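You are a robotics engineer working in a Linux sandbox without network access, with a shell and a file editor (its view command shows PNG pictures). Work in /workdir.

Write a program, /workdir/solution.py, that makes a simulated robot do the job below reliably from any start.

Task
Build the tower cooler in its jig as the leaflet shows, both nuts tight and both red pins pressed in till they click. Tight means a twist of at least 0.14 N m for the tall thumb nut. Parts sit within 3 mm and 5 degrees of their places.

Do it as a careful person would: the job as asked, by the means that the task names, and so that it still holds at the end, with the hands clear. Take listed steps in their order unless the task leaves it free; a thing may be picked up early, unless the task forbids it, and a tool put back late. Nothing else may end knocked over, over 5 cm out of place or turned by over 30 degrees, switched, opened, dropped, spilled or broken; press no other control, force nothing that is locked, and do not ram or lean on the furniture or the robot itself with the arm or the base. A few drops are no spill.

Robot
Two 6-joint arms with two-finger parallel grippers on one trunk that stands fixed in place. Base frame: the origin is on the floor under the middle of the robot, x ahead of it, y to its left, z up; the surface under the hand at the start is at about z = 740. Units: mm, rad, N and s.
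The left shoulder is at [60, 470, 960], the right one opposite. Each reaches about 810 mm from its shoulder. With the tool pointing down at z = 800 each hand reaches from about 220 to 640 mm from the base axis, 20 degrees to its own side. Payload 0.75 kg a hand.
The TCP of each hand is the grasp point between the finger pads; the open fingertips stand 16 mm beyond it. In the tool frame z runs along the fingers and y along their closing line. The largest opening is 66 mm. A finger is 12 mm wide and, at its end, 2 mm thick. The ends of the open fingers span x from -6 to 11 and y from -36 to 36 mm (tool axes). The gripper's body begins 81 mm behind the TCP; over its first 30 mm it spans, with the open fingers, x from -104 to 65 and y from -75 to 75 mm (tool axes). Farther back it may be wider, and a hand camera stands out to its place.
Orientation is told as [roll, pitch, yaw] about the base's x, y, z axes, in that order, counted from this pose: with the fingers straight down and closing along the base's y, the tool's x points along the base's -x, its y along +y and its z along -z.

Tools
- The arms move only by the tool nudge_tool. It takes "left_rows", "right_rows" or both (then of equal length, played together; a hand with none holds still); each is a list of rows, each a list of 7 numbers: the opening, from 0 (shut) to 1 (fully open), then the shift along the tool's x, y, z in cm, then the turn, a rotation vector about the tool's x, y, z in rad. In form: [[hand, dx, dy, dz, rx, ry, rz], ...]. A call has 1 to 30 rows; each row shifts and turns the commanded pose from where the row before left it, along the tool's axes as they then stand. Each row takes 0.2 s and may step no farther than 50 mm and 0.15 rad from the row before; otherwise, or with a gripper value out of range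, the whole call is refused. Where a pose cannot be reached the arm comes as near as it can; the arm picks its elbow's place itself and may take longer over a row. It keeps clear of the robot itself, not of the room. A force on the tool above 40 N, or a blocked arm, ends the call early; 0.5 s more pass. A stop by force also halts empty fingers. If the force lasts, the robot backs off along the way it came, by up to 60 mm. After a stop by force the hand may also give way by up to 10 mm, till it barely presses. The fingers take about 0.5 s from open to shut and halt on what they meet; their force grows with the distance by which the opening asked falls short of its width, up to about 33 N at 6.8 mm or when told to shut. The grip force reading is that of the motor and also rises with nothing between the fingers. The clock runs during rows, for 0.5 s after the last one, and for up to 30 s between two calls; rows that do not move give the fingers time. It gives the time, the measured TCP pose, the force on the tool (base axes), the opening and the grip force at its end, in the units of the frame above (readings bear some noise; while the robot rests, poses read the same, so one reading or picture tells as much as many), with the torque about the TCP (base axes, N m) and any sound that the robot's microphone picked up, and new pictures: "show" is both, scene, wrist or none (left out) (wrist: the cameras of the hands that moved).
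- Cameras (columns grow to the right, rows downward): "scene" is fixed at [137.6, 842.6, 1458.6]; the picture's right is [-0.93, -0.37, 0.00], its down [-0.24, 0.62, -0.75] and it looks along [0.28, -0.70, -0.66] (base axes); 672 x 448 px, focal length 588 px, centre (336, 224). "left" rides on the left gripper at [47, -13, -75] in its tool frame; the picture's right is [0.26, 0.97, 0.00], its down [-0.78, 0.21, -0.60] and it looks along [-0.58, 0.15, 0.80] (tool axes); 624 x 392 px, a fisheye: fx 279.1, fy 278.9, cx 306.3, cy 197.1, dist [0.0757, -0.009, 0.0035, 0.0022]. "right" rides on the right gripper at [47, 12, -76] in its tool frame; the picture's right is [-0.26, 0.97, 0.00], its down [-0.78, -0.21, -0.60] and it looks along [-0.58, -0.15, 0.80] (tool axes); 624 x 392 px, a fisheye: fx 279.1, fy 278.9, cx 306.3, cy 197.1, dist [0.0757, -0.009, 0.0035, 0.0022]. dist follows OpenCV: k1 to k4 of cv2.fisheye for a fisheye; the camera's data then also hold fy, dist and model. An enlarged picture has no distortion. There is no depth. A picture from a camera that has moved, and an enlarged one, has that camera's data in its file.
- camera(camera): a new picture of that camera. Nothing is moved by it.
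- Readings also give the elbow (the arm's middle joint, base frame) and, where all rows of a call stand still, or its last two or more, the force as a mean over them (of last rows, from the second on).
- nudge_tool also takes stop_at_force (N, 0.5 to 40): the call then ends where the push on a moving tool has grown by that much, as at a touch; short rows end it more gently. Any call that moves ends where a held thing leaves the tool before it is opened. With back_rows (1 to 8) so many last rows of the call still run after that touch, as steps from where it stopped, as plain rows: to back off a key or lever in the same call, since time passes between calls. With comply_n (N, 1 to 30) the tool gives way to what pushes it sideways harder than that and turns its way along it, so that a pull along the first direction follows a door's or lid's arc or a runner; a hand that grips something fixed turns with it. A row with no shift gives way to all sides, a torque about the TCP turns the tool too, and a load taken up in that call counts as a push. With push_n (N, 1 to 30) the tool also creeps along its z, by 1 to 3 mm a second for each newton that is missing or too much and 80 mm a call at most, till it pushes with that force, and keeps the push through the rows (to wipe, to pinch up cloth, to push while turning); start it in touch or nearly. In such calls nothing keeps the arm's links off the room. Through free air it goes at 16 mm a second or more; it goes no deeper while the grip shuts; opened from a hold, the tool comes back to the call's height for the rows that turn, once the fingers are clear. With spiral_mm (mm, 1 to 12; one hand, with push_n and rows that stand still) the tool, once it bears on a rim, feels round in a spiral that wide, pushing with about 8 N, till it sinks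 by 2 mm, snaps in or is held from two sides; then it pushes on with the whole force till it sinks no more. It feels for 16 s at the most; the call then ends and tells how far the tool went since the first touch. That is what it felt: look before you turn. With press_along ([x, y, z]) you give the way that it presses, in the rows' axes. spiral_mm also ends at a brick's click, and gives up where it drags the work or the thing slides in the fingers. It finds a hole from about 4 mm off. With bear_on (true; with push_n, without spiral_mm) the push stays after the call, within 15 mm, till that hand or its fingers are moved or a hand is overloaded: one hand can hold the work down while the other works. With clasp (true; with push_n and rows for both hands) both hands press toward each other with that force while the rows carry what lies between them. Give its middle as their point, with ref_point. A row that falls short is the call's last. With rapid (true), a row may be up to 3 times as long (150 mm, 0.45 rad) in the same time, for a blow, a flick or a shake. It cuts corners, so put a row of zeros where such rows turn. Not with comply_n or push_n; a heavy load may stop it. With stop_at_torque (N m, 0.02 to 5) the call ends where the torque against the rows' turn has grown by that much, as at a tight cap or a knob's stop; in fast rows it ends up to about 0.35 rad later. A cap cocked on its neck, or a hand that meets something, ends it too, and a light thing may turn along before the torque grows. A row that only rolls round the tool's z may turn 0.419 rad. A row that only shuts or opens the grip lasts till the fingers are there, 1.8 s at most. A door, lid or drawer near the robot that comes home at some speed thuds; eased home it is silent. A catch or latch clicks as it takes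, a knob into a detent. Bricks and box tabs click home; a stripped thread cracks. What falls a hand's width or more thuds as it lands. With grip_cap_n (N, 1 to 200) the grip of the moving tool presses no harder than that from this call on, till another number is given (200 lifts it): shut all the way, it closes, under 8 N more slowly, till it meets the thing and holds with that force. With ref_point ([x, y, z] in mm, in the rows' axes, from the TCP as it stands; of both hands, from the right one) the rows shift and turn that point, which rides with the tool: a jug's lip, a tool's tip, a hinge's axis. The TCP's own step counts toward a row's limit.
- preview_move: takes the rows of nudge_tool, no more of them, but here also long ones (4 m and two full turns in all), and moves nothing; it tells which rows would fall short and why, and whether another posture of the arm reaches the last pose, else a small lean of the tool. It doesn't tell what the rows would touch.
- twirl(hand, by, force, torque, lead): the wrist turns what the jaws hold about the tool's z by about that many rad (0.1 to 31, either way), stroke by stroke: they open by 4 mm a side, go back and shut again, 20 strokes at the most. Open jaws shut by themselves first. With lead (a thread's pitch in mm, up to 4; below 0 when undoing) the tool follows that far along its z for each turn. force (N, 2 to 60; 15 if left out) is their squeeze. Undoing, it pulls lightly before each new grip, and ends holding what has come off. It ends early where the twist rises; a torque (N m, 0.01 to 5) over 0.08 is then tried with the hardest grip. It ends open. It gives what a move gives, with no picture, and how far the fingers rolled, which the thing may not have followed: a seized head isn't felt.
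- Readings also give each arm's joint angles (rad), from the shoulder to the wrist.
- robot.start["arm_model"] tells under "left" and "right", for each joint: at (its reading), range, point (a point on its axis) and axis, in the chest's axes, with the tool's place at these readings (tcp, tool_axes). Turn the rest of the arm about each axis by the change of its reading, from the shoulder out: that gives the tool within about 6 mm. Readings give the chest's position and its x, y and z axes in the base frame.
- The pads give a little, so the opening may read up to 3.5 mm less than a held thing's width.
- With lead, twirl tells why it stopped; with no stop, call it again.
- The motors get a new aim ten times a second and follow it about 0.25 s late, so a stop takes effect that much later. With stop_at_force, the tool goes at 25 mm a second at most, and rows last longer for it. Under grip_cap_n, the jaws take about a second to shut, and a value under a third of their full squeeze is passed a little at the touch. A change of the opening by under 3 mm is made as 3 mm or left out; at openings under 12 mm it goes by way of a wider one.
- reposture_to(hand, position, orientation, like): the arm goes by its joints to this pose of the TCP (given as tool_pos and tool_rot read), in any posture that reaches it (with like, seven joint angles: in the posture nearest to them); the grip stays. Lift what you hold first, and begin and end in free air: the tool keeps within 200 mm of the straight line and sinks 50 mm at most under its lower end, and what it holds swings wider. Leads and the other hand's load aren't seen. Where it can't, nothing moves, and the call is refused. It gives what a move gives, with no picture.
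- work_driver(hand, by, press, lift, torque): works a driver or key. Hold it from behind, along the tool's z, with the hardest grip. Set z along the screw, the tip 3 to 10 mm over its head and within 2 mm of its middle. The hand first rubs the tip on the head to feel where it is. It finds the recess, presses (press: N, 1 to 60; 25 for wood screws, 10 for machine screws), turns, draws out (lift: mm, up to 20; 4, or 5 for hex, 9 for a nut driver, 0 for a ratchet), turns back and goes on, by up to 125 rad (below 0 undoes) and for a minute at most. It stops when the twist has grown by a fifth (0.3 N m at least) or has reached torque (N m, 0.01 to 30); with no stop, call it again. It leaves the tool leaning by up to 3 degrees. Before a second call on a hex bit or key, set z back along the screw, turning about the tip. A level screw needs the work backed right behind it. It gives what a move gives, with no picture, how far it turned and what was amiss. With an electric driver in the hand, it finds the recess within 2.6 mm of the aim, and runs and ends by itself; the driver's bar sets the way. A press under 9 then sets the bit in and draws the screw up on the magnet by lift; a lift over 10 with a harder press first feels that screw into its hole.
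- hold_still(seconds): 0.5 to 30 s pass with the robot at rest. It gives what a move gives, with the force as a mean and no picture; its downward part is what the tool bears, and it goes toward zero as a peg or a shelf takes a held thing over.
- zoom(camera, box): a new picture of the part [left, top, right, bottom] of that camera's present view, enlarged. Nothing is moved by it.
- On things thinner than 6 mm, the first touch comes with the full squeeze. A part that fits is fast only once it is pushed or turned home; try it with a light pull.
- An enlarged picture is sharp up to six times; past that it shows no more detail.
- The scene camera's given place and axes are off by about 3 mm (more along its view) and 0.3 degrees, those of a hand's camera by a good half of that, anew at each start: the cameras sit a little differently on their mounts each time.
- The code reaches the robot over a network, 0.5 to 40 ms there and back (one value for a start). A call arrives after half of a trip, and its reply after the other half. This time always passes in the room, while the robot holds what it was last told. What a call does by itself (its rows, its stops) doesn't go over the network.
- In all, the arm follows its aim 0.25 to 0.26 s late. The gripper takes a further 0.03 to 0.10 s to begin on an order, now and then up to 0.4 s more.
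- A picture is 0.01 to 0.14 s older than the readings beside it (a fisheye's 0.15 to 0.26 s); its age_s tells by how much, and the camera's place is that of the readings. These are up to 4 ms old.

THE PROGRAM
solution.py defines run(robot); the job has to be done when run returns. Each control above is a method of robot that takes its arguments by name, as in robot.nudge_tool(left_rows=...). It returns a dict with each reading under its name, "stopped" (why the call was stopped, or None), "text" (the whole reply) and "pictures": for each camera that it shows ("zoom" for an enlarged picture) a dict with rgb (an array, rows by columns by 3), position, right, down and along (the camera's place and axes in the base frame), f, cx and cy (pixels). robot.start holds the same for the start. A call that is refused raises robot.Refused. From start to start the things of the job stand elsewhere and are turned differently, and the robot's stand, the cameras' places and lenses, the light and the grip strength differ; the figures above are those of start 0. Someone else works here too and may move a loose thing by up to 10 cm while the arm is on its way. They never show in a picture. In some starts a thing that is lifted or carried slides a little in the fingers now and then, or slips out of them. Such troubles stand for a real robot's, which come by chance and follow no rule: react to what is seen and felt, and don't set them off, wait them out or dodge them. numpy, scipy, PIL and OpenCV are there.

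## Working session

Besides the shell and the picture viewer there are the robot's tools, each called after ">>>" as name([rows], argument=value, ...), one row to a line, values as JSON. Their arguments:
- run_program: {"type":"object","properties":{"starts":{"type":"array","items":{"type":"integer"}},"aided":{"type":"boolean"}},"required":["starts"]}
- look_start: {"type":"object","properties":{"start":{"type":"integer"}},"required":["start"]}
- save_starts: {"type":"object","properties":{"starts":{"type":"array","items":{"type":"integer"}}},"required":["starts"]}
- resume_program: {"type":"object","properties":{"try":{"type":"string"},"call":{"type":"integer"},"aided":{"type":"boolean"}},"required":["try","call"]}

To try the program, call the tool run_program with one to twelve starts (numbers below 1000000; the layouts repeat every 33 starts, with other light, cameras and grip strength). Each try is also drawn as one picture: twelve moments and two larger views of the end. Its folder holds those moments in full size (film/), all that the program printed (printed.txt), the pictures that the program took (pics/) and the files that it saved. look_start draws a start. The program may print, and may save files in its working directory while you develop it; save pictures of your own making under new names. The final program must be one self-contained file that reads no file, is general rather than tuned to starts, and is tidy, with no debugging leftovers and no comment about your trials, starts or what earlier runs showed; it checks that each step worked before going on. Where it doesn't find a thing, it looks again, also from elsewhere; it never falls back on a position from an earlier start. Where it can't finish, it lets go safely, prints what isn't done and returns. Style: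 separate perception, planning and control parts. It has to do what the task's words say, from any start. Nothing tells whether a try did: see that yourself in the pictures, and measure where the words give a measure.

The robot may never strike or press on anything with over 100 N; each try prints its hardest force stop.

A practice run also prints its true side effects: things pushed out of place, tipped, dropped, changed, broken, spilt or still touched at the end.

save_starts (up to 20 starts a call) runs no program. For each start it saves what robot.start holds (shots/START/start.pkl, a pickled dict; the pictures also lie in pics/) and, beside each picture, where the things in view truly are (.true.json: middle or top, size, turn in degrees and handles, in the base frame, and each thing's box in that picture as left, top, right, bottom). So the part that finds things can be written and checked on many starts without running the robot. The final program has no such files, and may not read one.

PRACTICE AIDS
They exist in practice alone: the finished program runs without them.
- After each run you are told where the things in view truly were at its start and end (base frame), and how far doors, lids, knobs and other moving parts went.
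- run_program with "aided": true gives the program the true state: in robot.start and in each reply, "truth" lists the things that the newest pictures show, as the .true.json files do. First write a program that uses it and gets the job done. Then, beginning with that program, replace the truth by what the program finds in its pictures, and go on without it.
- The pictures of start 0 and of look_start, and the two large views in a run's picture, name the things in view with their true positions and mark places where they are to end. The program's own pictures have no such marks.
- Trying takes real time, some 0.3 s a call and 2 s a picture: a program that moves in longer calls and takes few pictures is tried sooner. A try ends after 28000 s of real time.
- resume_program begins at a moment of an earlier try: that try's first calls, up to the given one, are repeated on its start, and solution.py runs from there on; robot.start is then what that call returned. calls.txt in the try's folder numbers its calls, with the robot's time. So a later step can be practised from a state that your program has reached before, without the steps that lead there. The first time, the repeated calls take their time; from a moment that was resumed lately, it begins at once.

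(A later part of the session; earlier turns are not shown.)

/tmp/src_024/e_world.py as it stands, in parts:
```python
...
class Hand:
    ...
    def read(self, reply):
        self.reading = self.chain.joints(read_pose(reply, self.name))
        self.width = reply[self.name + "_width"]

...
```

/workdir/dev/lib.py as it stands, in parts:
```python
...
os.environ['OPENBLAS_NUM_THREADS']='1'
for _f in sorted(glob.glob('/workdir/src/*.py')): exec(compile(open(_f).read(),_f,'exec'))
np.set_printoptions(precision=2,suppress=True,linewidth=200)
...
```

```bash
cd /workdir/dev; cat > ed.py <<'EOF'
def _p(path):
    return '/workdir/src/'+path+('' if path.endswith('.py') else '.py')
def sub(path, old, new):
    p=_p(path); s=open(p).read()
    assert s.count(old)==1,(s.count(old),old[:70]); open(p,'w').write(s.replace(old,new))
def cut(path, start, end, new):
    """Replace from `start` up to (not including) `end`; end=None means to the end of the file."""
    p=_p(path); s=open(p).read()
    assert s.count(start)==1,(s.count(start),start); a=s.index(start); b=len(s) if end is None else s.index(end,a+1)
    open(p,'w').write(s[:a]+new+s[b:])
EOF
diff -r /tmp/src_024 ../src && PYTHONPATH=. python3 /tmp/e.py; echo rc $?; cat ../src/a_geometry.py ../src/b_parts.py
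```

```text
rc 0
import itertools

import cv2
import numpy as np
from scipy.optimize import linear_sum_assignment
from scipy.spatial import ConvexHull
from scipy.spatial.transform import Rotation

cv2.setNumThreads(1)

# =====================================================================================
# Geometry (mm, rad; a pose is a 4 x 4 matrix)
# =====================================================================================

TABLE = 740.0
UP = np.array([0.0, 0.0, 1.0])
rad = np.radians


def rot_x(a):
    c, s = np.cos(a), np.sin(a)
    return np.array([[1.0, 0, 0], [0, c, -s], [0, s, c]])


def rot_y(a):
    c, s = np.cos(a), np.sin(a)
    return np.array([[c, 0, s], [0, 1.0, 0], [-s, 0, c]])


def rot_z(a):
    c, s = np.cos(a), np.sin(a)
    return np.array([[c, -s, 0], [s, c, 0], [0, 0, 1.0]])


def rot_vec(v):
    return cv2.Rodrigues(np.asarray(v, float))[0]


def vec_of(R):
    return Rotation.from_matrix(R).as_rotvec()


def pose(R=None, p=(0, 0, 0)):
    T = np.eye(4)
    if R is not None:
        T[:3, :3] = R
    T[:3, 3] = p
    return T


def shift(x=0.0, y=0.0, z=0.0):
    return pose(None, (x, y, z))


def inv(T):
    return pose(T[:3, :3].T, -T[:3, :3].T @ T[:3, 3])


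def carry(T, points):
    return np.asarray(points) @ T[:3, :3].T + T[:3, 3]


def step(v):
    """The pose of a small step: a shift and a rotation vector."""
    return pose(rot_vec(v[3:]), v[:3])


def gap(A, B):
    """The step, in A's axes, that leads from A to B."""
    D = inv(A) @ B
    return np.r_[D[:3, 3], vec_of(D[:3, :3])]


def turn_about(point, turn_deg):
    """The pose of a turn about a point, by a rotation vector in degrees."""
    return shift(*point) @ pose(rot_vec(rad(turn_deg))) @ inv(shift(*point))


def skew(v):
    return np.array([[0, -v[2], v[1]], [v[2], 0, -v[0]], [-v[1], v[0], 0]])


def adjoint(T):
    """Turns a step told in T's own axes into one told in the axes that T is given in."""
    R = T[:3, :3]
    return np.block([[R, skew(T[:3, 3]) @ R], [np.zeros((3, 3)), R]])


def norm(v):
    return float(np.sqrt(np.dot(v, v)))


def unit(v):
    return np.asarray(v, float) / (np.linalg.norm(v, axis=-1, keepdims=True) + 1e-12)


def across(axis):
    """Two unit vectors at right angles to the axis and to each other."""
    u = unit(np.cross(axis, (1.0, 0, 0) if abs(axis[0]) < 0.9 else (0, 1.0, 0)))
    return u, np.cross(axis, u)


def spread(shift_mm, turn_deg):
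    """The covariance of a step with these standard deviations."""
    return np.diag(np.r_[np.ones(3) * shift_mm, rad(np.ones(3) * turn_deg)] ** 2)


def patch(a, b, c, pitch):
    """Points on a triangle, no farther apart than the pitch."""
    a, b, c = min(((a, b, c), (b, c, a), (c, a, b)), key=lambda t: norm(t[2] - t[1]))
    along, over = (np.linspace(0, 1, int(length / pitch) + 2) for length in (max(norm(b - a), norm(c - a)), norm(c - b)))
    return (a + along[:, None, None] * (b - a + over[:, None] * (c - b))).reshape(-1, 3)


class Shape:
    """A rigid body: convex solids that hide and block, and the outlines that a camera sees."""

    FACES = 14

    def __init__(self):
        self.hulls, self.lines, self.rods = [], [], []

    def hull(self, points):
        self.hulls.append(np.asarray(points, float))
        return self

    def line(self, *points):
        self.lines += [(a, b) for a, b in zip(points, points[1:])]
        return self

    def prism(self, outline, axis, lo, hi, open_below=False, drawn=True):
        """A convex outline pushed along an axis; open_below leaves out its lowest edges."""
        a, b = (np.insert(np.array(outline, float), axis, v, axis=1) for v in (lo, hi))
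        floor = min(a[:, 2].min(), b[:, 2].min())
        for p, q in zip(np.r_[a, b, a], np.r_[np.roll(a, 1, 0), np.roll(b, 1, 0), b]):
            if drawn and not (open_below and max(p[2], q[2]) < floor + 1e-6):
                self.line(p, q)
        return self.hull(np.r_[a, b])

    def box(self, x, y, z, **how):
        """Each extent is a pair of limits, or a half width about the middle."""
        x, y, z = ((-v, v) if np.isscalar(v) else v for v in (x, y, z))
        return self.prism([(x[0], y[0]), (x[1], y[0]), (x[1], y[1]), (x[0], y[1])], 2, *z, **how)

    def ring(self, centre, radius, axis=(0, 0, 1.0), sides=16):
        u, v = across(unit(axis))
        a = np.linspace(0, 2 * np.pi, sides + 1)[:, None]
        radius = radius / np.cos(np.pi / sides)
        return self.line(*(np.array(centre) + radius * (np.cos(a) * u + np.sin(a) * v)))

    def rod(self, a, b, radius, end_radius=None):
        """A cylinder or cone, whose outline depends on the view."""
        a, b = np.array(a, float), np.array(b, float)
        end_radius = radius if end_radius is None else end_radius
        self.rods.append(np.r_[a, b, radius, end_radius])
        u, v = across(unit(b - a))
        t = np.linspace(0, 2 * np.pi, 12, endpoint=False)[:, None]
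        ring = np.cos(t) * u + np.sin(t) * v
        return self.hull(np.r_[a + radius * ring, b + end_radius * ring])

    def add(self, other, T):
        """Take over another shape's solids and outlines, placed at T."""
        self.hulls += [carry(T, h) for h in other.hulls]
        self.lines += [(carry(T, a), carry(T, b)) for a, b in other.lines]
        self.rods += [np.r_[carry(T, r[:3]), carry(T, r[3:6]), r[6:]] for r in other.rods]
        return self

    def done(self, pitch=3.5):
        """Work out the face planes, the bounds and a cloud of points on the surface."""
        self.segments = np.array(self.lines, float).reshape(-1, 2, 3)
        self.planes = np.tile([0, 0, 0, -1e4], (len(self.hulls), self.FACES, 1)).astype(float)
        cloud = []
        for planes, corners in zip(self.planes, self.hulls):
            hull = ConvexHull(corners)
            faces = hull.equations[np.unique(hull.equations.round(2) + 0.0, axis=0, return_index=True)[1]]
            planes[:len(faces)] = faces[:self.FACES]
            cloud += [patch(*triangle, 0.8 * pitch) for triangle in corners[hull.simplices]]
        cloud = np.concatenate(self.hulls + cloud)
        self.cloud = cloud[np.unique((cloud / pitch).round() @ (1, 1e3, 1e6), return_index=True)[1]]
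        self.corners = np.concatenate(self.hulls)
        self.lows = np.array([h.min(0) for h in self.hulls])
        self.highs = np.array([h.max(0) for h in self.hulls])
        self.middle = (self.lows.min(0) + self.highs.max(0)) / 2
        self.radius = float(np.linalg.norm(self.corners - self.middle, axis=1).max())
        return self

    def outline(self, eye):
        """All straight pieces of edges and of the rods' contours, seen from the eye."""
        if not self.rods:
            return self.segments
        rods = np.array(self.rods)
        a, b = rods[:, :3], rods[:, 3:6]
        axis = unit(b - a)
        to_eye = eye - a - axis * ((eye - a) * axis).sum(1, keepdims=True)
        away = np.linalg.norm(to_eye, axis=1, keepdims=True) + 1e-9
        taper = (rods[:, 7:] - rods[:, 6:7]) / np.linalg.norm(b - a, axis=1, keepdims=True)
        c = np.clip((rods[:, 6:7] + taper * ((eye - a) * axis).sum(1, keepdims=True)) / away, -1, 1)
        sides = [(c * to_eye + s * np.sqrt(1 - c * c) * np.cross(axis, to_eye)) / away for s in (1, -1)]
        pieces = [np.stack([a + rods[:, 6:7] * n, b + rods[:, 7:] * n], 1) for n in sides]
        return np.concatenate([self.segments, *pieces])

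    def hides(self, eye, points, margin=-0.2):
        """Which of the points the solids, grown by the margin, hide from the eye."""
        hidden = np.zeros(len(points), bool)
        rays = points - eye
        rays[np.abs(rays) < 1e-6] = 1e-6
        t0 = (self.lows[:, None] - margin - eye) / rays
        t1 = (self.highs[:, None] + margin - eye) / rays
        enter, leave = np.minimum(t0, t1).max(2), np.maximum(t0, t1).min(2)
        solid, ray = np.nonzero((enter < leave) & (enter < 1) & (leave > 0))
        if len(ray):
            planes = self.planes[solid]
            height = planes[..., :3] @ eye + planes[..., 3] - margin
            slope = np.einsum("ijk,ik->ij", planes[..., :3], rays[ray])
            slope[np.abs(slope) < 1e-9] = 1e-9
            t = -height / slope
            enter = np.where(slope < 0, t, 0).max(1)
            leave = np.where(slope > 0, t, 1).min(1)
            hidden[ray[np.maximum(enter, 0) < np.minimum(leave, 1)]] = True
        return hidden

    def distance(self, points, limit):
        """About the least distance of the points from the solids, up to the limit."""
        points = points[((points > self.lows.min(0) - limit) & (points < self.highs.max(0) + limit)).all(1)]
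        near = ((points > self.lows[:, None] - limit) & (points < self.highs[:, None] + limit)).all(2)
        solid, point = np.nonzero(near)
        if not len(point):
            return limit
        planes = self.planes[solid]
        heights = np.einsum("ijk,ik->ij", planes[..., :3], points[point]) + planes[..., 3]
        boxed = np.maximum(self.lows[solid] - points[point], points[point] - self.highs[solid])
        outside = np.where(boxed.max(1) > 0, np.linalg.norm(np.maximum(boxed, 0), axis=1), -np.inf)
        return min(limit, float(np.maximum(heights.max(1), outside).min()))


# =====================================================================================
# The things of the job: their shapes, where they can be gripped and where they belong
# =====================================================================================

def twice(half):
    return Shape().add(half, pose()).add(half, pose(rot_z(np.pi)))


def comb(shape, slots, half_slot, half_length, y, z, bevel=(0.0, 0.0)):
    """Teeth along x, with slots between them whose mouths are bevelled."""
    sides = [-half_length, *(x + s * half_slot for x in slots for s in (-1, 1)), half_length]
    for a, b in zip(sides[::2], sides[1::2]):
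        left = [(a + bevel[0], z[1]), (a, z[1] - bevel[1])] if a > -half_length and bevel[0] else [(a, z[1])]
        right = [(b, z[1] - bevel[1]), (b - bevel[0], z[1])] if b < half_length and bevel[0] else [(b, z[1])]
        shape.prism([(a, z[0]), (b, z[0]), *right, *left], 1, *y)
    return shape


PIPE_PLACES = (-16.0, 0.0, 16.0)
RACK_PLACES = (-37.0, 0.0, 37.0)
LEG, STUD, PEG, PIPE_LENGTH = 32.0, 56.0, 17.0, 109.0
PACK_HEIGHT, JIG_FLOOR, JIG_TOP = 8.65, 6.3, 46.7


def jig_shape():
    half = Shape().prism([(66.2, JIG_FLOOR), (76.1, JIG_FLOOR), (76.1, 15.5), (69, 15.5), (66.2, 8)], 1, -16, 16)
    half.prism([(35.5, JIG_FLOOR), (42.1, JIG_FLOOR), (42.1, JIG_TOP), (37.1, JIG_TOP), (35.5, 42.3)], 0, -27, 27)
    comb(half, PIPE_PLACES, 3.25, 27, (20.5, 35.5), (JIG_FLOOR, JIG_TOP), (1.7, 2.9))
    return twice(half.box(11.6, (55, 76.7), (0, 2), open_below=True)).box(80, 55.1, (1.2, JIG_FLOOR - 0.1))


def rack_shape():
    half = comb(Shape().box(46.8, (35.6, 42), (4, 35.7)), RACK_PLACES, 4.0, 46.8, (20.5, 35.6), (4, 35.7))
    return twice(half.box(11.6, (45, 66.7), (0, 1.3), open_below=True)).box(49.8, 45, (0, 4))


def block_shape():
    half = Shape().box(11.6, (38.8, 60.5), (0, 1.3), open_below=True).ring((0, 21.4, 15.5), 3.0)
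    return twice(half).box(12.5, 38.8, (0, 15.5))


def leaflet_shape():
    """The origin is the middle of the board's foot; it leans back along x."""
    board = Shape().box((0, 3), 215, (0, 380))
    return Shape().add(board, pose(rot_y(rad(28.5)))).box((0, 200), 215, (0, 3), drawn=False)


def base_shape():
    half = Shape().box((25.3, 66), 11.6, (0, 3.5)).rod((STUD, 0, 3.5), (STUD, 0, 30), 2.75).ring((STUD, 0, 31), 2.1)
    for y in (20, -20):
        half.line((0, y, 0), (25.3, y, 0), (25.3, y, 9.2))
    block = twice(half).box(25.3, 20, (0, 9.2), drawn=False)
    return comb(block, PIPE_PLACES, 3.1, 25.3, (-20, 20), (9.2, 14.2), (1.0, 2.8))


def pipe_shape():
    bend = [(0, LEG - 11.2 * (1 - np.sin(a)), 14.2 - 11.2 * np.cos(a)) for a in np.linspace(0, np.pi / 2, 4)]
    half, path = Shape(), [(0, 0, 3), *bend, (0, LEG, 101.2)]
    for a, b in zip(path, path[1:]):
        half.rod(a, b, 2.85)
    return twice(half.rod(path[-1], (0, LEG, PIPE_LENGTH), 2.85, 0.8))


def bridge_shape():
    half = Shape().box((46, 66), 11.9, (0, 10.6)).ring((STUD, 0, 15.5), 3.55)
    return twice(half).box(66, 14.8, (10.6, 15.5)).box(20.9, 14, (15.5, 35.7))


def nut_shape():
    shape = Shape().rod((0, 0, 0), (0, 0, 20), 7).rod((0, 0, 20.5), (0, 0, 32.6), 11)
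    for z, radius in ((0, 7), (0, 3.2), (20.5, 11), (32.6, 11), (33, 3.2)):
        shape.ring((0, 0, z), radius)
    return shape


def plate_shape(height, hole):
    shape = Shape().box(25, 45, (0, height))
    for x, y in itertools.product(PIPE_PLACES, (-LEG, LEG)):
        shape.ring((x, y, height), hole)
    return shape


def cover_shape():
    half = Shape().ring((PEG, 0, 8), 2.85)
    for y in (-15, 15):
        half.rod((PEG, y, 8), (PEG, y, 13), 2.45).rod((PEG, y, 13), (PEG, y, 16), 2.45, 1.0)
    return plate_shape(8.0, 3.55).add(twice(half), pose())


def fan_shape():
    """The lip points along -x."""
    shape = Shape().box(7.4, 30, (0, 60.3)).box((-25.9, 7.4), 22.3, (60.6, 63.7)).box((0.5, 7.4), 14, (63.7, 81.5))
    for y in (-15.1, 0, 15.1):
        shape.ring((-16.5, y, 63.7), 2.9)
    return shape.ring((-7.4, 0, 30), 28.2, (1, 0, 0), 32).ring((7.4, 0, 30), 28.2, (1, 0, 0), 32)


def pin_shape():
    shape = Shape().rod((0, 0, 0), (0, 0, 2.7), 0.9, 2.35).rod((0, 0, 2.7), (0, 0, 9.5), 2.35)
    shape.rod((0, 0, 9.5), (0, 0, 20.7), 7.05).rod((0, 0, 20.7), (0, 0, 22.7), 7.05, 5.55)
    return shape.ring((0, 0, 9.5), 7.05).ring((0, 0, 22.7), 5.55)


FINGER_TIP, FULL_OPENING = 16.0, 66.0
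CAMERA_PLACES = ((47.0, 12.5, -75.5), (47.0, -12.5, -75.5))


def finger_shape():
    """The finger on the tool's +y side, shut: solids between cross sections (z, x limits, y limits)."""
    sections = [(FINGER_TIP, (-5.3, 5.3), (0, 2)), (-30, (-20, 17.5), (3.3, 22.3)), (-45, (-25, 28), (4.5, 24.7)),
                (-58, (-26, 25), (5.5, 25.3)), (-58.1, (-20, 20), (6, 25.3)), (-72, (-20, 20), (6.5, 25.3))]
    corners = [[(x, y, z) for x in xs for y in ys] for z, xs, ys in sections]
    return Shape().hull(corners[0] + corners[1]).hull(sum(corners[1:4], [])).hull(corners[4] + corners[5])


def palm_shape():
    """The rest of the gripper: rail, camera, bracket and wrist."""
    shape = Shape().box(20, 75, (-96, -73)).box((-27, 33), 75, (-102, -96)).box((20, 42), 18, (-92, -80))
    shape.box((41, 66), 24, (-93, -70)).box((-106, 0), 24, (-150, -98))
    return shape.rod((0, 0, -100), (0, 0, -135), 30).rod((0, 0, -135), (0, 0, -235), 42)


FINGERS = [finger_shape().done(), Shape().add(finger_shape(), np.diag([1.0, -1, 1, 1])).done()]
PALM = palm_shape().done()
FOREARM = Shape().rod((0, 0, 0), (0, 0, 300), 40).done()


def fingers_at(opening):
    return [(finger, shift(y=side * opening / 2)) for finger, side in zip(FINGERS, (1, -1))]


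class Grip:
    """The tool's pose in a part's axes, the width between the pads, and how little it is liked."""

    def __init__(self, T, width, cost):
        self.T, self.width, self.cost = T, width, cost


def grips(spot, closing, width, leans, bite=0.0, cost=0.0, down=(0, 0, -1.0)):
    """Grips that lean by these degrees about the closing line.

    The fingertips end `bite` beyond the spot; without one, their lower corners are level with it."""
    found, closing, down = [], np.array(closing, float), np.array(down, float)
    for lean in rad(np.array(leans, float)):
        z = rot_vec(closing * lean) @ down
        tip = spot + (bite * z if bite else -5.5 * abs(np.sin(lean)) * down)
        for y in (closing, -closing):
            found.append(Grip(pose(np.c_[np.cross(y, z), y, z], tip - FINGER_TIP * z), width, cost))
    return found


class Kind:
    """`turns` counts the turns about z that leave the shape as it was; `rests` are its poses on a table, the usual one first."""

    def __init__(self, name, shape, count=1, turns=2, rests=(pose(),), holds=(), pitch=3.5):
        self.name, self.shape, self.count = name, shape.done(pitch), count
        self.rests = [shift(z=-carry(rest, self.shape.corners)[:, 2].min()) @ rest for rest in rests]
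        self.twins = np.array([pose(rot_z(2 * np.pi * k / turns)) for k in range(turns)])
        self.round = turns > 2
        self.foot = self.shape.cloud[self.shape.cloud[:, 2] < 12][::3]
        self.grips = [Grip(grip.T, grip.width, grip.cost + self.blindness(grip)) for grip in holds]

    def blindness(self, grip):
        """How badly the hand's camera sees the held part: its foot hidden by the fingers, or a round one end on."""
        hidden = [np.any([finger.hides(carry(inv(U), eye), carry(inv(grip.T @ U), self.foot), 1.0)
                          for finger, U in fingers_at(grip.width)], axis=0) for eye in CAMERA_PLACES]
        aside = np.arccos(abs(unit(carry(grip.T, CAMERA_PLACES[0]) - self.shape.middle)[2]))
        return 8 * np.mean(hidden) ** 2 + 12 * self.round * np.exp(-(aside / rad(32)) ** 2)

    def __repr__(self):
        return self.name


UPRIGHT, LYING, ON_SIDE, OVERTURNED = pose(), pose(rot_y(rad(90))), pose(rot_x(rad(90))), pose(rot_x(np.pi))
X_LINE, Y_LINE, Z_LINE = np.eye(3)
LEANS = (0, -7, 7, -14, 14, -21, 21, -28, 28, -35, 35, -42, 42)
PLATE_GRIPS = [g for y in (0, -12, 12) for g in grips((0, y, 1.2), X_LINE, 50, LEANS, cost=abs(y) / 8)]

NUT_HEAD, FAN_HOLE = 22.0, shift(-16.5, 0, 60.6)

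JIG = Kind("jig", jig_shape())
RACK = Kind("pipe rack", rack_shape())
BLOCK = Kind("pin block", block_shape())
LEAFLET = Kind("leaflet", leaflet_shape(), turns=1, pitch=12)
BASE = Kind("base", base_shape(), rests=(UPRIGHT, ON_SIDE), holds=[
    *(g for y in (0, -6, 6, -11, 11) for g in grips((0, y, 5.5), X_LINE, 50.6, LEANS, cost=abs(y) / 8)),
    *grips((0, 0, 2), Y_LINE, 40, LEANS, cost=1)])
PIPE = Kind("heat pipe", pipe_shape(), 3, rests=(LYING,), holds=(
    grips((0, LEG, 86), Y_LINE, 6, (*LEANS, -49, 49), bite=6)
    + [g for z in (85, 70) for g in grips((0, LEG, z), Y_LINE, 6, (-60, -52, -45, 45, 52, 60), 0.3, 4.0)]))
BRIDGE = Kind("bridge", bridge_shape(), rests=(UPRIGHT, ON_SIDE, OVERTURNED), holds=[
    *(g for z in (22, 27) for g in grips((0, 0, z), X_LINE, 42, LEANS, cost=(z - 22) / 8)),
    *grips((0, 0, 26), X_LINE, 42, (-135, -120, -90, 90, 120, 135), 6, 2), *grips((0, 0, 22), Y_LINE, 28, LEANS, cost=1)])
NUT = Kind("thumb nut", nut_shape(), 2, 24, (LYING, UPRIGHT, OVERTURNED), holds=(
    grips((0, 0, 26.5), Y_LINE, NUT_HEAD, range(0, 136, 5), bite=5) + grips((0, 0, 30), Y_LINE, NUT_HEAD, range(10, 35, 3), 3.5, 1.0)
    + grips((0, 0, 16.5), Z_LINE, 33, [0], 4, 1.0, X_LINE) + grips((0, 0, 9), Y_LINE, 14, (75, 90, 105), 4, 3.0)))
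COPPER_PACK = Kind("copper pack", plate_shape(8.4, 3.35), 2, holds=PLATE_GRIPS)
ALUMINIUM_PACK = Kind("aluminium pack", plate_shape(8.4, 3.35), 5, holds=PLATE_GRIPS)
COVER = Kind("cover", cover_shape(), holds=PLATE_GRIPS)
FAN = Kind("fan", fan_shape(), 2, 1, (UPRIGHT, LYING, pose(rot_y(rad(-73))), ON_SIDE, inv(ON_SIDE)), (
    grips((4, 0, 66.5), X_LINE, 7, LEANS) + grips((4, 0, 68.5), Y_LINE, 28, LEANS, cost=1)
    + grips((4, 0, 73), Y_LINE, 28, (-60, -50, 50, 60), 0.3, 3)))
PIN = Kind("red pin", pin_shape(), 2, 24, (LYING, OVERTURNED), grips((0, 0, 16), Y_LINE, 14, range(0, 136, 5), bite=2.5), 2.5)
FIXTURES = (JIG, RACK, BLOCK, LEAFLET)
PLATES = (COPPER_PACK, ALUMINIUM_PACK, COVER)
PARTS = (BASE, PIPE, BRIDGE, NUT, *PLATES, FAN, PIN)


class Seat:
    """Where a part is brought to in the jig (T), and where it ends (home).

    It first meets its `guide` `entry` above T, and may be let go `short` above T, to slide down. A nut
    or pin then has `travel` to go. A fan comes from `aside`, with its foot tilted away from the fins."""

    def __init__(self, kind, guide, x, z, entry, short=0.0, travel=0.0, yaw=0.0, aside=0.0):
        self.kind, self.guide, self.entry, self.short, self.travel, self.aside = kind, guide, entry, short, travel, aside
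        self.home = pose(rot_z(yaw), (x, 0, z))
        self.T = shift(z=travel) @ self.home
        if kind is FAN:
            self.T = self.home @ FAN_HOLE @ pose(rot_y(rad(-3))) @ inv(FAN_HOLE)
        self.mouth = (self.T @ FAN_HOLE if kind is FAN else self.T)[:3, 3] + entry * UP

    def covers(self, other):
        """Whether this part locks the other one, which till then only stands or hangs in its place."""
        same_side = self.home[0, 3] * other.home[0, 3] > 0
        return self.kind is BRIDGE and other.kind is PIPE or self.kind is PIN and other.kind is FAN and same_side


def leaflet_steps():
    """The seats in the leaflet's order."""
    base, pipes, bridge, packs = 7.4, 16.6, 12.0, 47.5
    tips, cover = pipes + PIPE_LENGTH, packs + 7 * PACK_HEIGHT
    plates = [COPPER_PACK] * 2 + [ALUMINIUM_PACK] * 5 + [COVER]
    return [Seat(BASE, None, 0, base, JIG_TOP - base, 6),
            *(Seat(PIPE, None, x, pipes, JIG_TOP - pipes, 6) for x in PIPE_PLACES[::-1]),
            Seat(BRIDGE, BASE, 0, bridge, 26.5, 14),
            *(Seat(NUT, BASE, x, bridge + 15, 5.5, travel=6.3) for x in (-STUD, STUD)),
            *(Seat(kind, PIPE, 0, z, tips - z, min(20, cover - z)) for kind, z in zip(plates, packs + PACK_HEIGHT * np.arange(8))),
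            *(Seat(FAN, COVER, side * (PEG - FAN_HOLE[0, 3]), cover + 8 - FAN_HOLE[2, 3], 8, yaw=yaw, aside=side * 5)
              for side, yaw in ((1, 0), (-1, np.pi))),
            *(Seat(PIN, COVER, side * PEG, cover + 1.6, 6.5, travel=3) for side in (1, -1))]
```

```bash
cd /workdir; cat src/c_kinematics.py src/e_world.py src/e_y_tower.py
```

```text
# =====================================================================================
# Kinematics of one arm
# =====================================================================================

POINTING_DOWN = np.diag([-1.0, 1, -1])


def read_pose(reply, hand):
    R = Rotation.from_euler("xyz", reply[hand + "_tool_rot"]).as_matrix() @ POINTING_DOWN
    return pose(R, reply[hand + "_tool_pos"])


def camera_pose(picture):
    u, _, v = np.linalg.svd(np.array([picture["right"], picture["down"], picture["along"]]).T)
    return pose(u @ v, picture["position"])


class Chain:
    """Shoulder, elbow and a spherical wrist, always in the posture with the elbow up."""

    UPPER, CRANK, FORE, HAND = np.hypot(300, 60), np.arctan2(60, 300), 300.0, 200.0
    REACH = 599.0
    LOW = np.array([-2.9, -1.7, 0.2, -2.75, 0.2, -3.0])
    HIGH = np.array([2.9, 1.2, 2.8, 2.75, 2.12, 3.0])

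    def __init__(self, hand, offset):
        self.side, self.offset = 1 if hand == "right" else -1, offset
        self.shoulder = np.array([60.0, -470.0 * self.side, 960.0])

    def links(self, q):
        """The forearm's frame, the tool's pose, and each joint's axis and a point on it."""
        s = self.side
        swing = rot_z(s * q[0])
        elbow = self.shoulder + swing @ rot_y(q[1]) @ (60.0, 0, 300.0)
        fore = swing @ rot_y(q[1] + q[2])
        wrist = elbow + self.FORE * fore[:, 2]
        rolled = fore @ rot_z(s * q[3])
        R = rolled @ rot_y(q[4]) @ rot_z(s * q[5])
        axes = [s * UP, swing[:, 1], swing[:, 1], s * fore[:, 2], rolled[:, 1], s * R[:, 2]]
        points = [self.shoulder, self.shoulder, elbow, wrist, wrist, wrist]
        return pose(fore, elbow), pose(R, wrist + self.HAND * R[:, 2]), np.array(axes), np.array(points)

    def pose(self, q):
        return self.links(q)[1]

    def slopes(self, q):
        """The tool's step, in its own axes, for a turn of each joint."""
        _, T, axes, points = self.links(q)
        return np.c_[np.cross(axes, T[:3, 3] - points) @ T[:3, :3], axes @ T[:3, :3]].T

    def span(self, T):
        return np.linalg.norm(T[..., :3, 3] - self.HAND * T[..., :3, 2] - self.shoulder, axis=-1)

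    def joints(self, T, reach=605.5):
        """The angles for one pose or an array of them; a wrist beyond the reach is drawn in."""
        x, y, z = np.moveaxis(T[..., :3, 3] - self.HAND * T[..., :3, 2] - self.shoulder, -1, 0)
        d = np.clip(self.span(T), 50, reach)
        swing = np.arctan2(y, x)
        lift = np.arctan2(np.hypot(x, y), z) - self.CRANK - np.arccos(
            (self.UPPER ** 2 + d * d - self.FORE ** 2) / (2 * self.UPPER * d))
        bend = self.CRANK + np.arccos((d * d - self.UPPER ** 2 - self.FORE ** 2) / (2 * self.UPPER * self.FORE))
        ca, sa, cp, sp = np.cos(swing), np.sin(swing), np.cos(lift + bend), np.sin(lift + bend)
        fore = np.stack([ca * cp, sa * cp, -sp, -sa, ca, 0 * ca, ca * sp, sa * sp, cp], -1)
        M = fore.reshape(*fore.shape[:-1], 3, 3) @ T[..., :3, :3]
        return np.stack([self.side * swing, lift, bend, self.side * np.arctan2(M[..., 1, 2], M[..., 0, 2]),
                         np.arccos(np.clip(M[..., 2, 2], -1, 1)),
                         self.side * np.arctan2(M[..., 2, 1], -M[..., 2, 0])], -1)

    def strain(self, T):
        """How awkward the posture is: 0 when easy, infinite out of reach."""
        q, spare = self.joints(T) - self.offset.value, self.REACH - self.span(T)
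        room = np.minimum(q - self.LOW, self.HIGH - q)
        cost = (np.maximum(1 - room / 0.3, 0) ** 2).sum(-1) * 2 + np.maximum(1 - spare / 30, 0) ** 3 * 6
        return np.where((room.min(-1) > 0) & (spare > 0), cost + 0.25 * q[..., 3] ** 2, np.inf)


# =====================================================================================
# Perception: a Kalman filter over the arms' errors and the things' poses
# =====================================================================================

class Angles:
    """Errors of the six joints' readings."""

    def __init__(self):
        self.value = np.zeros(6)

    def correct(self, change):
        self.value = self.value + change


class Frame:
    def __init__(self, T):
        self.T = T

    def correct(self, change):
        self.T = self.T @ step(change)


class Thing(Frame):
    """Its pose is told in the base frame, or in that of its parent: a hand or a fixture."""

    def __init__(self, kind, T):
        super().__init__(T)
        self.kind, self.parent, self.home, self.tints = kind, None, None, []

    @property
    def shape(self):
        return self.kind.shape

    def where(self):
        return self.T if self.parent is None else self.parent.where() @ self.T

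    def middle(self):
        return carry(self.where(), self.shape.middle)

    def top_spots(self):
        """Points on its upper side where a fingertip can bear on it."""
        cloud, middle = carry(self.where(), self.shape.cloud), self.middle()
        along = self.where()[:3, np.ptp(self.shape.corners, axis=0).argmax()] * (1, 1, 0)
        spots = [middle + along * side * self.shape.radius for side in ((0, -0.4, 0.4) if self.kind in PLATES else (0,))]
        return [np.r_[spot[:2], cloud[np.linalg.norm(cloud[:, :2] - spot[:2], axis=1) < 6, 2].max(initial=TABLE)] for spot in spots]


class Hand:
    """What is known of one hand: its readings, their errors, its camera's mount and its load."""

    OFFSET = np.diag(rad([0.7, 0.5, 0.5, 3.0, 3.0, 3.0]) ** 2)
    SLOP = np.diag(rad([0.06, 0.06, 0.08, 0.25, 0.25, 0.25]) ** 2)
    MOUNT = spread(1.5, 0.2)

    def __init__(self, name, start):
        self.name, self.lens = name, start["pictures"][name]
        self.given_mount = inv(read_pose(start, name)) @ camera_pose(self.lens)
        self.offset, self.slop, self.mount = Angles(), Angles(), Frame(self.given_mount)
        self.chain = Chain(name, self.offset)
        self.read(start)
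        self.slop_at, self.load, self.shunned = self.reading, None, []

    def read(self, reply):
        self.reading = self.chain.joints(read_pose(reply, self.name))
        self.width = reply[self.name + "_width"]

    def error(self):
        return self.offset.value + self.slop.value

    def joints(self):
        return self.reading + self.error()

    def where(self):
        return self.chain.pose(self.joints())


def on_table(T, shift_mm, turn_deg, loose=0.15):
    """The covariance of a thing at T that may slide and turn on the table."""
    axes = np.kron(np.eye(2), T[:3, :3].T)
    return axes @ np.diag(np.r_[shift_mm, shift_mm, loose, rad([loose, loose, turn_deg])] ** 2) @ axes.T


class World:
    """All that is known of the scene, with one covariance for all of it."""

    MISFIT = spread(0.2, 0.2)

    def __init__(self, start):
        self.unknowns, self.P, self.things = [], np.zeros((0, 0)), []
        self.hands = [Hand(name, start) for name in ("left", "right")]
        for hand in self.hands:
            self.distrust(hand)

    def distrust(self, hand):
        """Forget all that has been learnt about the hand's errors."""
        hand.offset.value, hand.slop.value, hand.mount.T = np.zeros(6), np.zeros(6), hand.given_mount
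        for unknown, doubt in ((hand.offset, hand.OFFSET), (hand.slop, hand.SLOP), (hand.mount, hand.MOUNT)):
            self.renew(unknown, doubt)

    def renew(self, unknown, doubt):
        """Forget what ties the unknown to all others, and give it this covariance."""
        if unknown not in self.unknowns:
            unknown.slot = slice(len(self.P), len(self.P) + 6)
            self.unknowns.append(unknown)
            self.P = np.pad(self.P, (0, 6))
        self.P[unknown.slot] = self.P[:, unknown.slot] = 0
        self.loosen(unknown, doubt)

    def loosen(self, unknown, doubt):
        self.P[unknown.slot, unknown.slot] += doubt

    def put(self, thing, T, doubt, parent=None):
        if thing not in self.things:
            self.things.append(thing)
        for hand in self.hands:
            hand.load = thing if hand is parent else None if hand.load is thing else hand.load
        thing.T, thing.parent = T, parent
        self.renew(thing, doubt)
        return thing

    def forget(self, thing):
        self.put(thing, thing.where(), np.zeros((6, 6)))
        self.things.remove(thing)

    def all(self, kind):
        return [thing for thing in self.things if thing.kind is kind]

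    def moved(self, hand, reading):
        """The part of a hand's error that hangs on its posture fades as the arm moves."""
        keep = np.exp(-np.abs(reading - hand.slop_at).max() / 0.8)
        slot, hand.slop_at = hand.slop.slot, reading
        hand.slop.value = hand.slop.value * keep
        self.P[slot] *= keep
        self.P[:, slot] *= keep
        self.loosen(hand.slop, (1 - keep ** 2) * hand.SLOP)

    def update(self, model, seen, gain, misfit):
        """Take in a pose. `model` gives its expected value and slopes; `gain` is what it tells."""
        total = np.zeros(len(self.P))
        for _ in range(3):
            expected, H = model()
            S = H @ self.P @ H.T + misfit
            K = np.linalg.solve(S, H @ self.P).T
            change = K @ (gap(expected, seen) + H @ total) - total
            for unknown in self.unknowns:
                if change[unknown.slot].any():
                    unknown.correct(change[unknown.slot])
            total += change
        self.P -= K @ (S - np.linalg.inv(gain + np.linalg.inv(S))) @ K.T
        self.P = (self.P + self.P.T) / 2

    def aim_view(self, view):
        """Bring the view's camera pose up to date."""
        self.moved(view.hand, view.reading)
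        view.at = view.hand.chain.pose(view.reading + view.hand.error()) @ view.hand.mount.T

    def camera_slopes(self, view, T, held=False):
        hand, H = view.hand, np.zeros((6, len(self.P)))
        H[:, hand.mount.slot] = -adjoint(inv(T))
        if not held:
            slopes = hand.chain.slopes(view.reading + hand.error())
            H[:, hand.offset.slot] = H[:, hand.slop.slot] = -adjoint(inv(hand.mount.T @ T)) @ slopes
        return H

    def expect(self, view, thing):
        """The thing's pose in the view's axes, and its slopes over the unknowns."""
        self.aim_view(view)
        held = thing.parent is view.hand
        T = inv(view.hand.mount.T) @ thing.T if held else inv(view.at) @ thing.where()
        H = self.camera_slopes(view, T, held)
        H[:, thing.slot] = np.eye(6)
        if isinstance(thing.parent, Thing):
            H[:, thing.parent.slot] = adjoint(inv(thing.T))
        return T, H

    def camera_doubt(self, view, T):
        """What the hand's errors alone add to the covariance of a pose T in the view's axes."""
        H = self.camera_slopes(view, T)
        return H @ self.P @ H.T + self.MISFIT

    def in_front(self, view, shape, T, apart=()):
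        """The things that may hide part of the shape, in the view's axes."""
        middle, found = carry(T, shape.middle), []
        for thing in self.things:
            if thing in apart or (isinstance(thing.parent, Hand) and thing.parent is not view.hand):
                continue
            U = inv(view.hand.mount.T) @ thing.T if thing.parent is view.hand else inv(view.at) @ thing.where()
            other = carry(U, thing.shape.middle)
            along = np.clip(other @ middle / (middle @ middle), 0, 1)
            if norm(other - along * middle) < thing.shape.radius + along * shape.radius:
                found.append((thing.shape, U, 0.5 if thing.parent is view.hand else -0.3))
        return found

    def match(self, view, thing, shape=None, apart=(), play=0.0, **where):
        """Fit the thing to the view within what the filter and some more play allow; nothing is taken in."""
        shape = shape or thing.shape
        T, H = self.expect(view, thing)
        others = self.in_front(view, shape, T, (thing, *apart))
        return seek(view, shape, T, H @ self.P @ H.T + self.MISFIT + play, others, **where)

    def match_widely(self, view, thing, play, changes, good):
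        """Unless the thing matches well as expected, try it changed in these ways; it gets the play if that helps."""
        fit, T = self.match(view, thing), self.expect(view, thing)[0]
        if fit.score < good:
            other = max((self.match(view, thing, play=play, start=T @ change, most=28) for change in changes), key=lambda f: f.score)
            if other.score > fit.score + 0.07:
                debug("widely", round(fit.score, 2), round(other.score, 2))
                self.loosen(thing, play)
                return other
        return fit

    def accept(self, view, thing, fit):
        """Take in a fit. The size of a small round thing tells little about how far away it is."""
        depth = np.r_[inv(fit.T)[:3, 3], 0, 0, 0] * 0.2 / thing.shape.radius * thing.kind.round
        self.update(lambda: self.expect(view, thing), fit.T, fit.info, self.MISFIT + np.outer(depth, depth))

    def observe(self, view, thing, least=0.35, **how):
        """Fit the thing, and take the fit in if it matches well enough."""
        fit = self.match(view, thing, **how)
        if fit.score >= least:
            self.accept(view, thing, fit)
        return fit


# =====================================================================================
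# Perception: the tower so far, and the part in the hand
# =====================================================================================

class Tower:
    """The jig and the parts that have been put into it, by their seats."""

    def __init__(self, world):
        self.world, self.jig, self.parts = world, world.all(JIG)[0], {}

    def enter(self, seat, thing, target):
        """Note that the thing has been let go at this twin of the seat's pose."""
        self.parts[seat], thing.home = thing, seat.home @ inv(seat.T) @ target
        self.settle(seat, seat.travel)

    def settle(self, seat, height=0.0):
        """Take the seat's part to be in its place, but for the play that it has there."""
        thing = self.parts[seat]
        play = PIPE_IN_SLOT if thing.kind is PIPE else spread((0.5, 0.5, 0.2), (0.3, 0.3, 0.6))
        self.world.put(thing, shift(z=height) @ thing.home, play, self.jig)

    def see(self, view, apart=None):
        """Fit the jig together with all that is built in it."""
        whole, parts = Shape().add(JIG.shape, pose()), [thing for thing in self.parts.values() if thing is not apart]
        for thing in parts:
            whole.add(thing.shape, thing.T)
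        fit = self.world.observe(view, self.jig, 0.3, shape=whole.done(1000), apart=parts)
        debug("jig fit", round(fit.score, 2), fit.samples, self.jig.T[:3, 3])

    def bias(self, view, seat):
        """How far the parts that guide into the seat stand off their places, at its mouth."""
        shifts = []
        for guide in (thing for thing in self.parts.values() if thing.kind is seat.guide):
            self.world.loosen(guide, spread(0.1, (0.1, 0.4, 0.2)) if guide.kind is PIPE else spread((0.3, 0.3, 0), (0, 0, 0.2)))
            fit = self.world.observe(view, guide, 0.5)
            shifts.append(carry(guide.T @ inv(guide.home), seat.mouth) - seat.mouth)
            debug("  guide", round(fit.score, 2), fit.samples, shifts[-1])
        return np.clip(np.mean(shifts or [np.zeros(3)], axis=0), -1.5, 1.5) * (1, 1, 0)

    def locate(self, view, seat, expected):
        """Fit the seat's part at the expected height over its home, or wherever else it shows better; gives whether it is seen."""
        world, thing = self.world, self.parts[seat]

        def place(height):
            doubt = spread((0.8, 0.8, 1.2), 2.0) if height == expected else spread((1.5, 1.5, 2), 4)
            return world.put(thing, shift(z=height) @ thing.home, doubt, self.jig)

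        self.see(view, thing)
        heights = [expected, *np.arange(0.01, seat.travel + seat.entry + 3, 3)]
        place(max(heights, key=lambda height: world.match(view, place(height)).score + 0.06 * (height == expected)))
        fit = world.observe(view, thing, 0.42)
        debug("seated fit", round(fit.score, 2), fit.samples, show(gap(thing.home, thing.T)))
        debug_view(world, view, "seated")
        return fit.score >= 0.42 and gap(thing.home, thing.T)[2] > -4.5

    def in_line(self, seat):
        """Whether the seat's part stands upright in its guides, at whatever height."""
        off = gap(self.parts[seat].home, self.parts[seat].T)
        return norm(off[:2]) < 2.8 and norm(off[3:5]) < rad(7)

    def sits(self, seat, height=0.0):
        """Whether the seat's part is at this height over its home."""
        thing = self.parts[seat]
        off = gap(shift(z=height) @ thing.home, thing.T)
        return norm(off[:2]) < 2.5 and -3.5 < off[2] < 2.5 and norm(off[3:]) < rad(4)


def play_in_grip(thing, shift_mm, turn_deg):
    """The covariance of a held part from its play about the pads, told in the tool's axes."""
    axes = adjoint(inv(thing.T) @ shift(z=FINGER_TIP - 5))
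    return axes @ spread(np.array(shift_mm), np.array(turn_deg)) @ axes.T


def see_load(world, view, thing):
    """Fit the held part, which may have slid, swung or rolled in the fingers."""
    world.loosen(thing, play_in_grip(thing, (0.7, 0.1, 0.7), (0.4, 1.5, 0.4)))
    before = thing.T
    changes = [inv(thing.T) @ turn_about((0, 0, FINGER_TIP - 5), (0, swing, roll)) @ thing.T
               for swing in range(-24, 25, 6) for roll in ((0, -6, 6) if thing.kind is PIPE else (0,))]
    fit = world.match_widely(view, thing, play_in_grip(thing, (3, 0.3, 3), (1.5, 9, 4)), changes, 0.7)
    if fit.score > 0.3:
        world.accept(view, thing, fit)
    debug("load fit", round(fit.score, 2), fit.samples, show(gap(inv(before), inv(thing.T))))


def match_lying(world, view, thing):
    """Fit a part on the table, which may have been nudged, and may lie tipped or on the edge of something."""
    world.loosen(thing, on_table(thing.T, 2.5, 6 if thing.kind.round else 2.5, 0))
    middle, axes = thing.shape.middle, adjoint(shift(*thing.shape.middle))
    ways = [rot_z(side)[:, 0] @ thing.T[:3, :3] for side in rad(np.arange(0, 360, 45))]
    return world.match_widely(view, thing, axes @ spread(2, 7) @ axes.T, [turn_about(middle, 10 * way) for way in ways], 0.55)
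```

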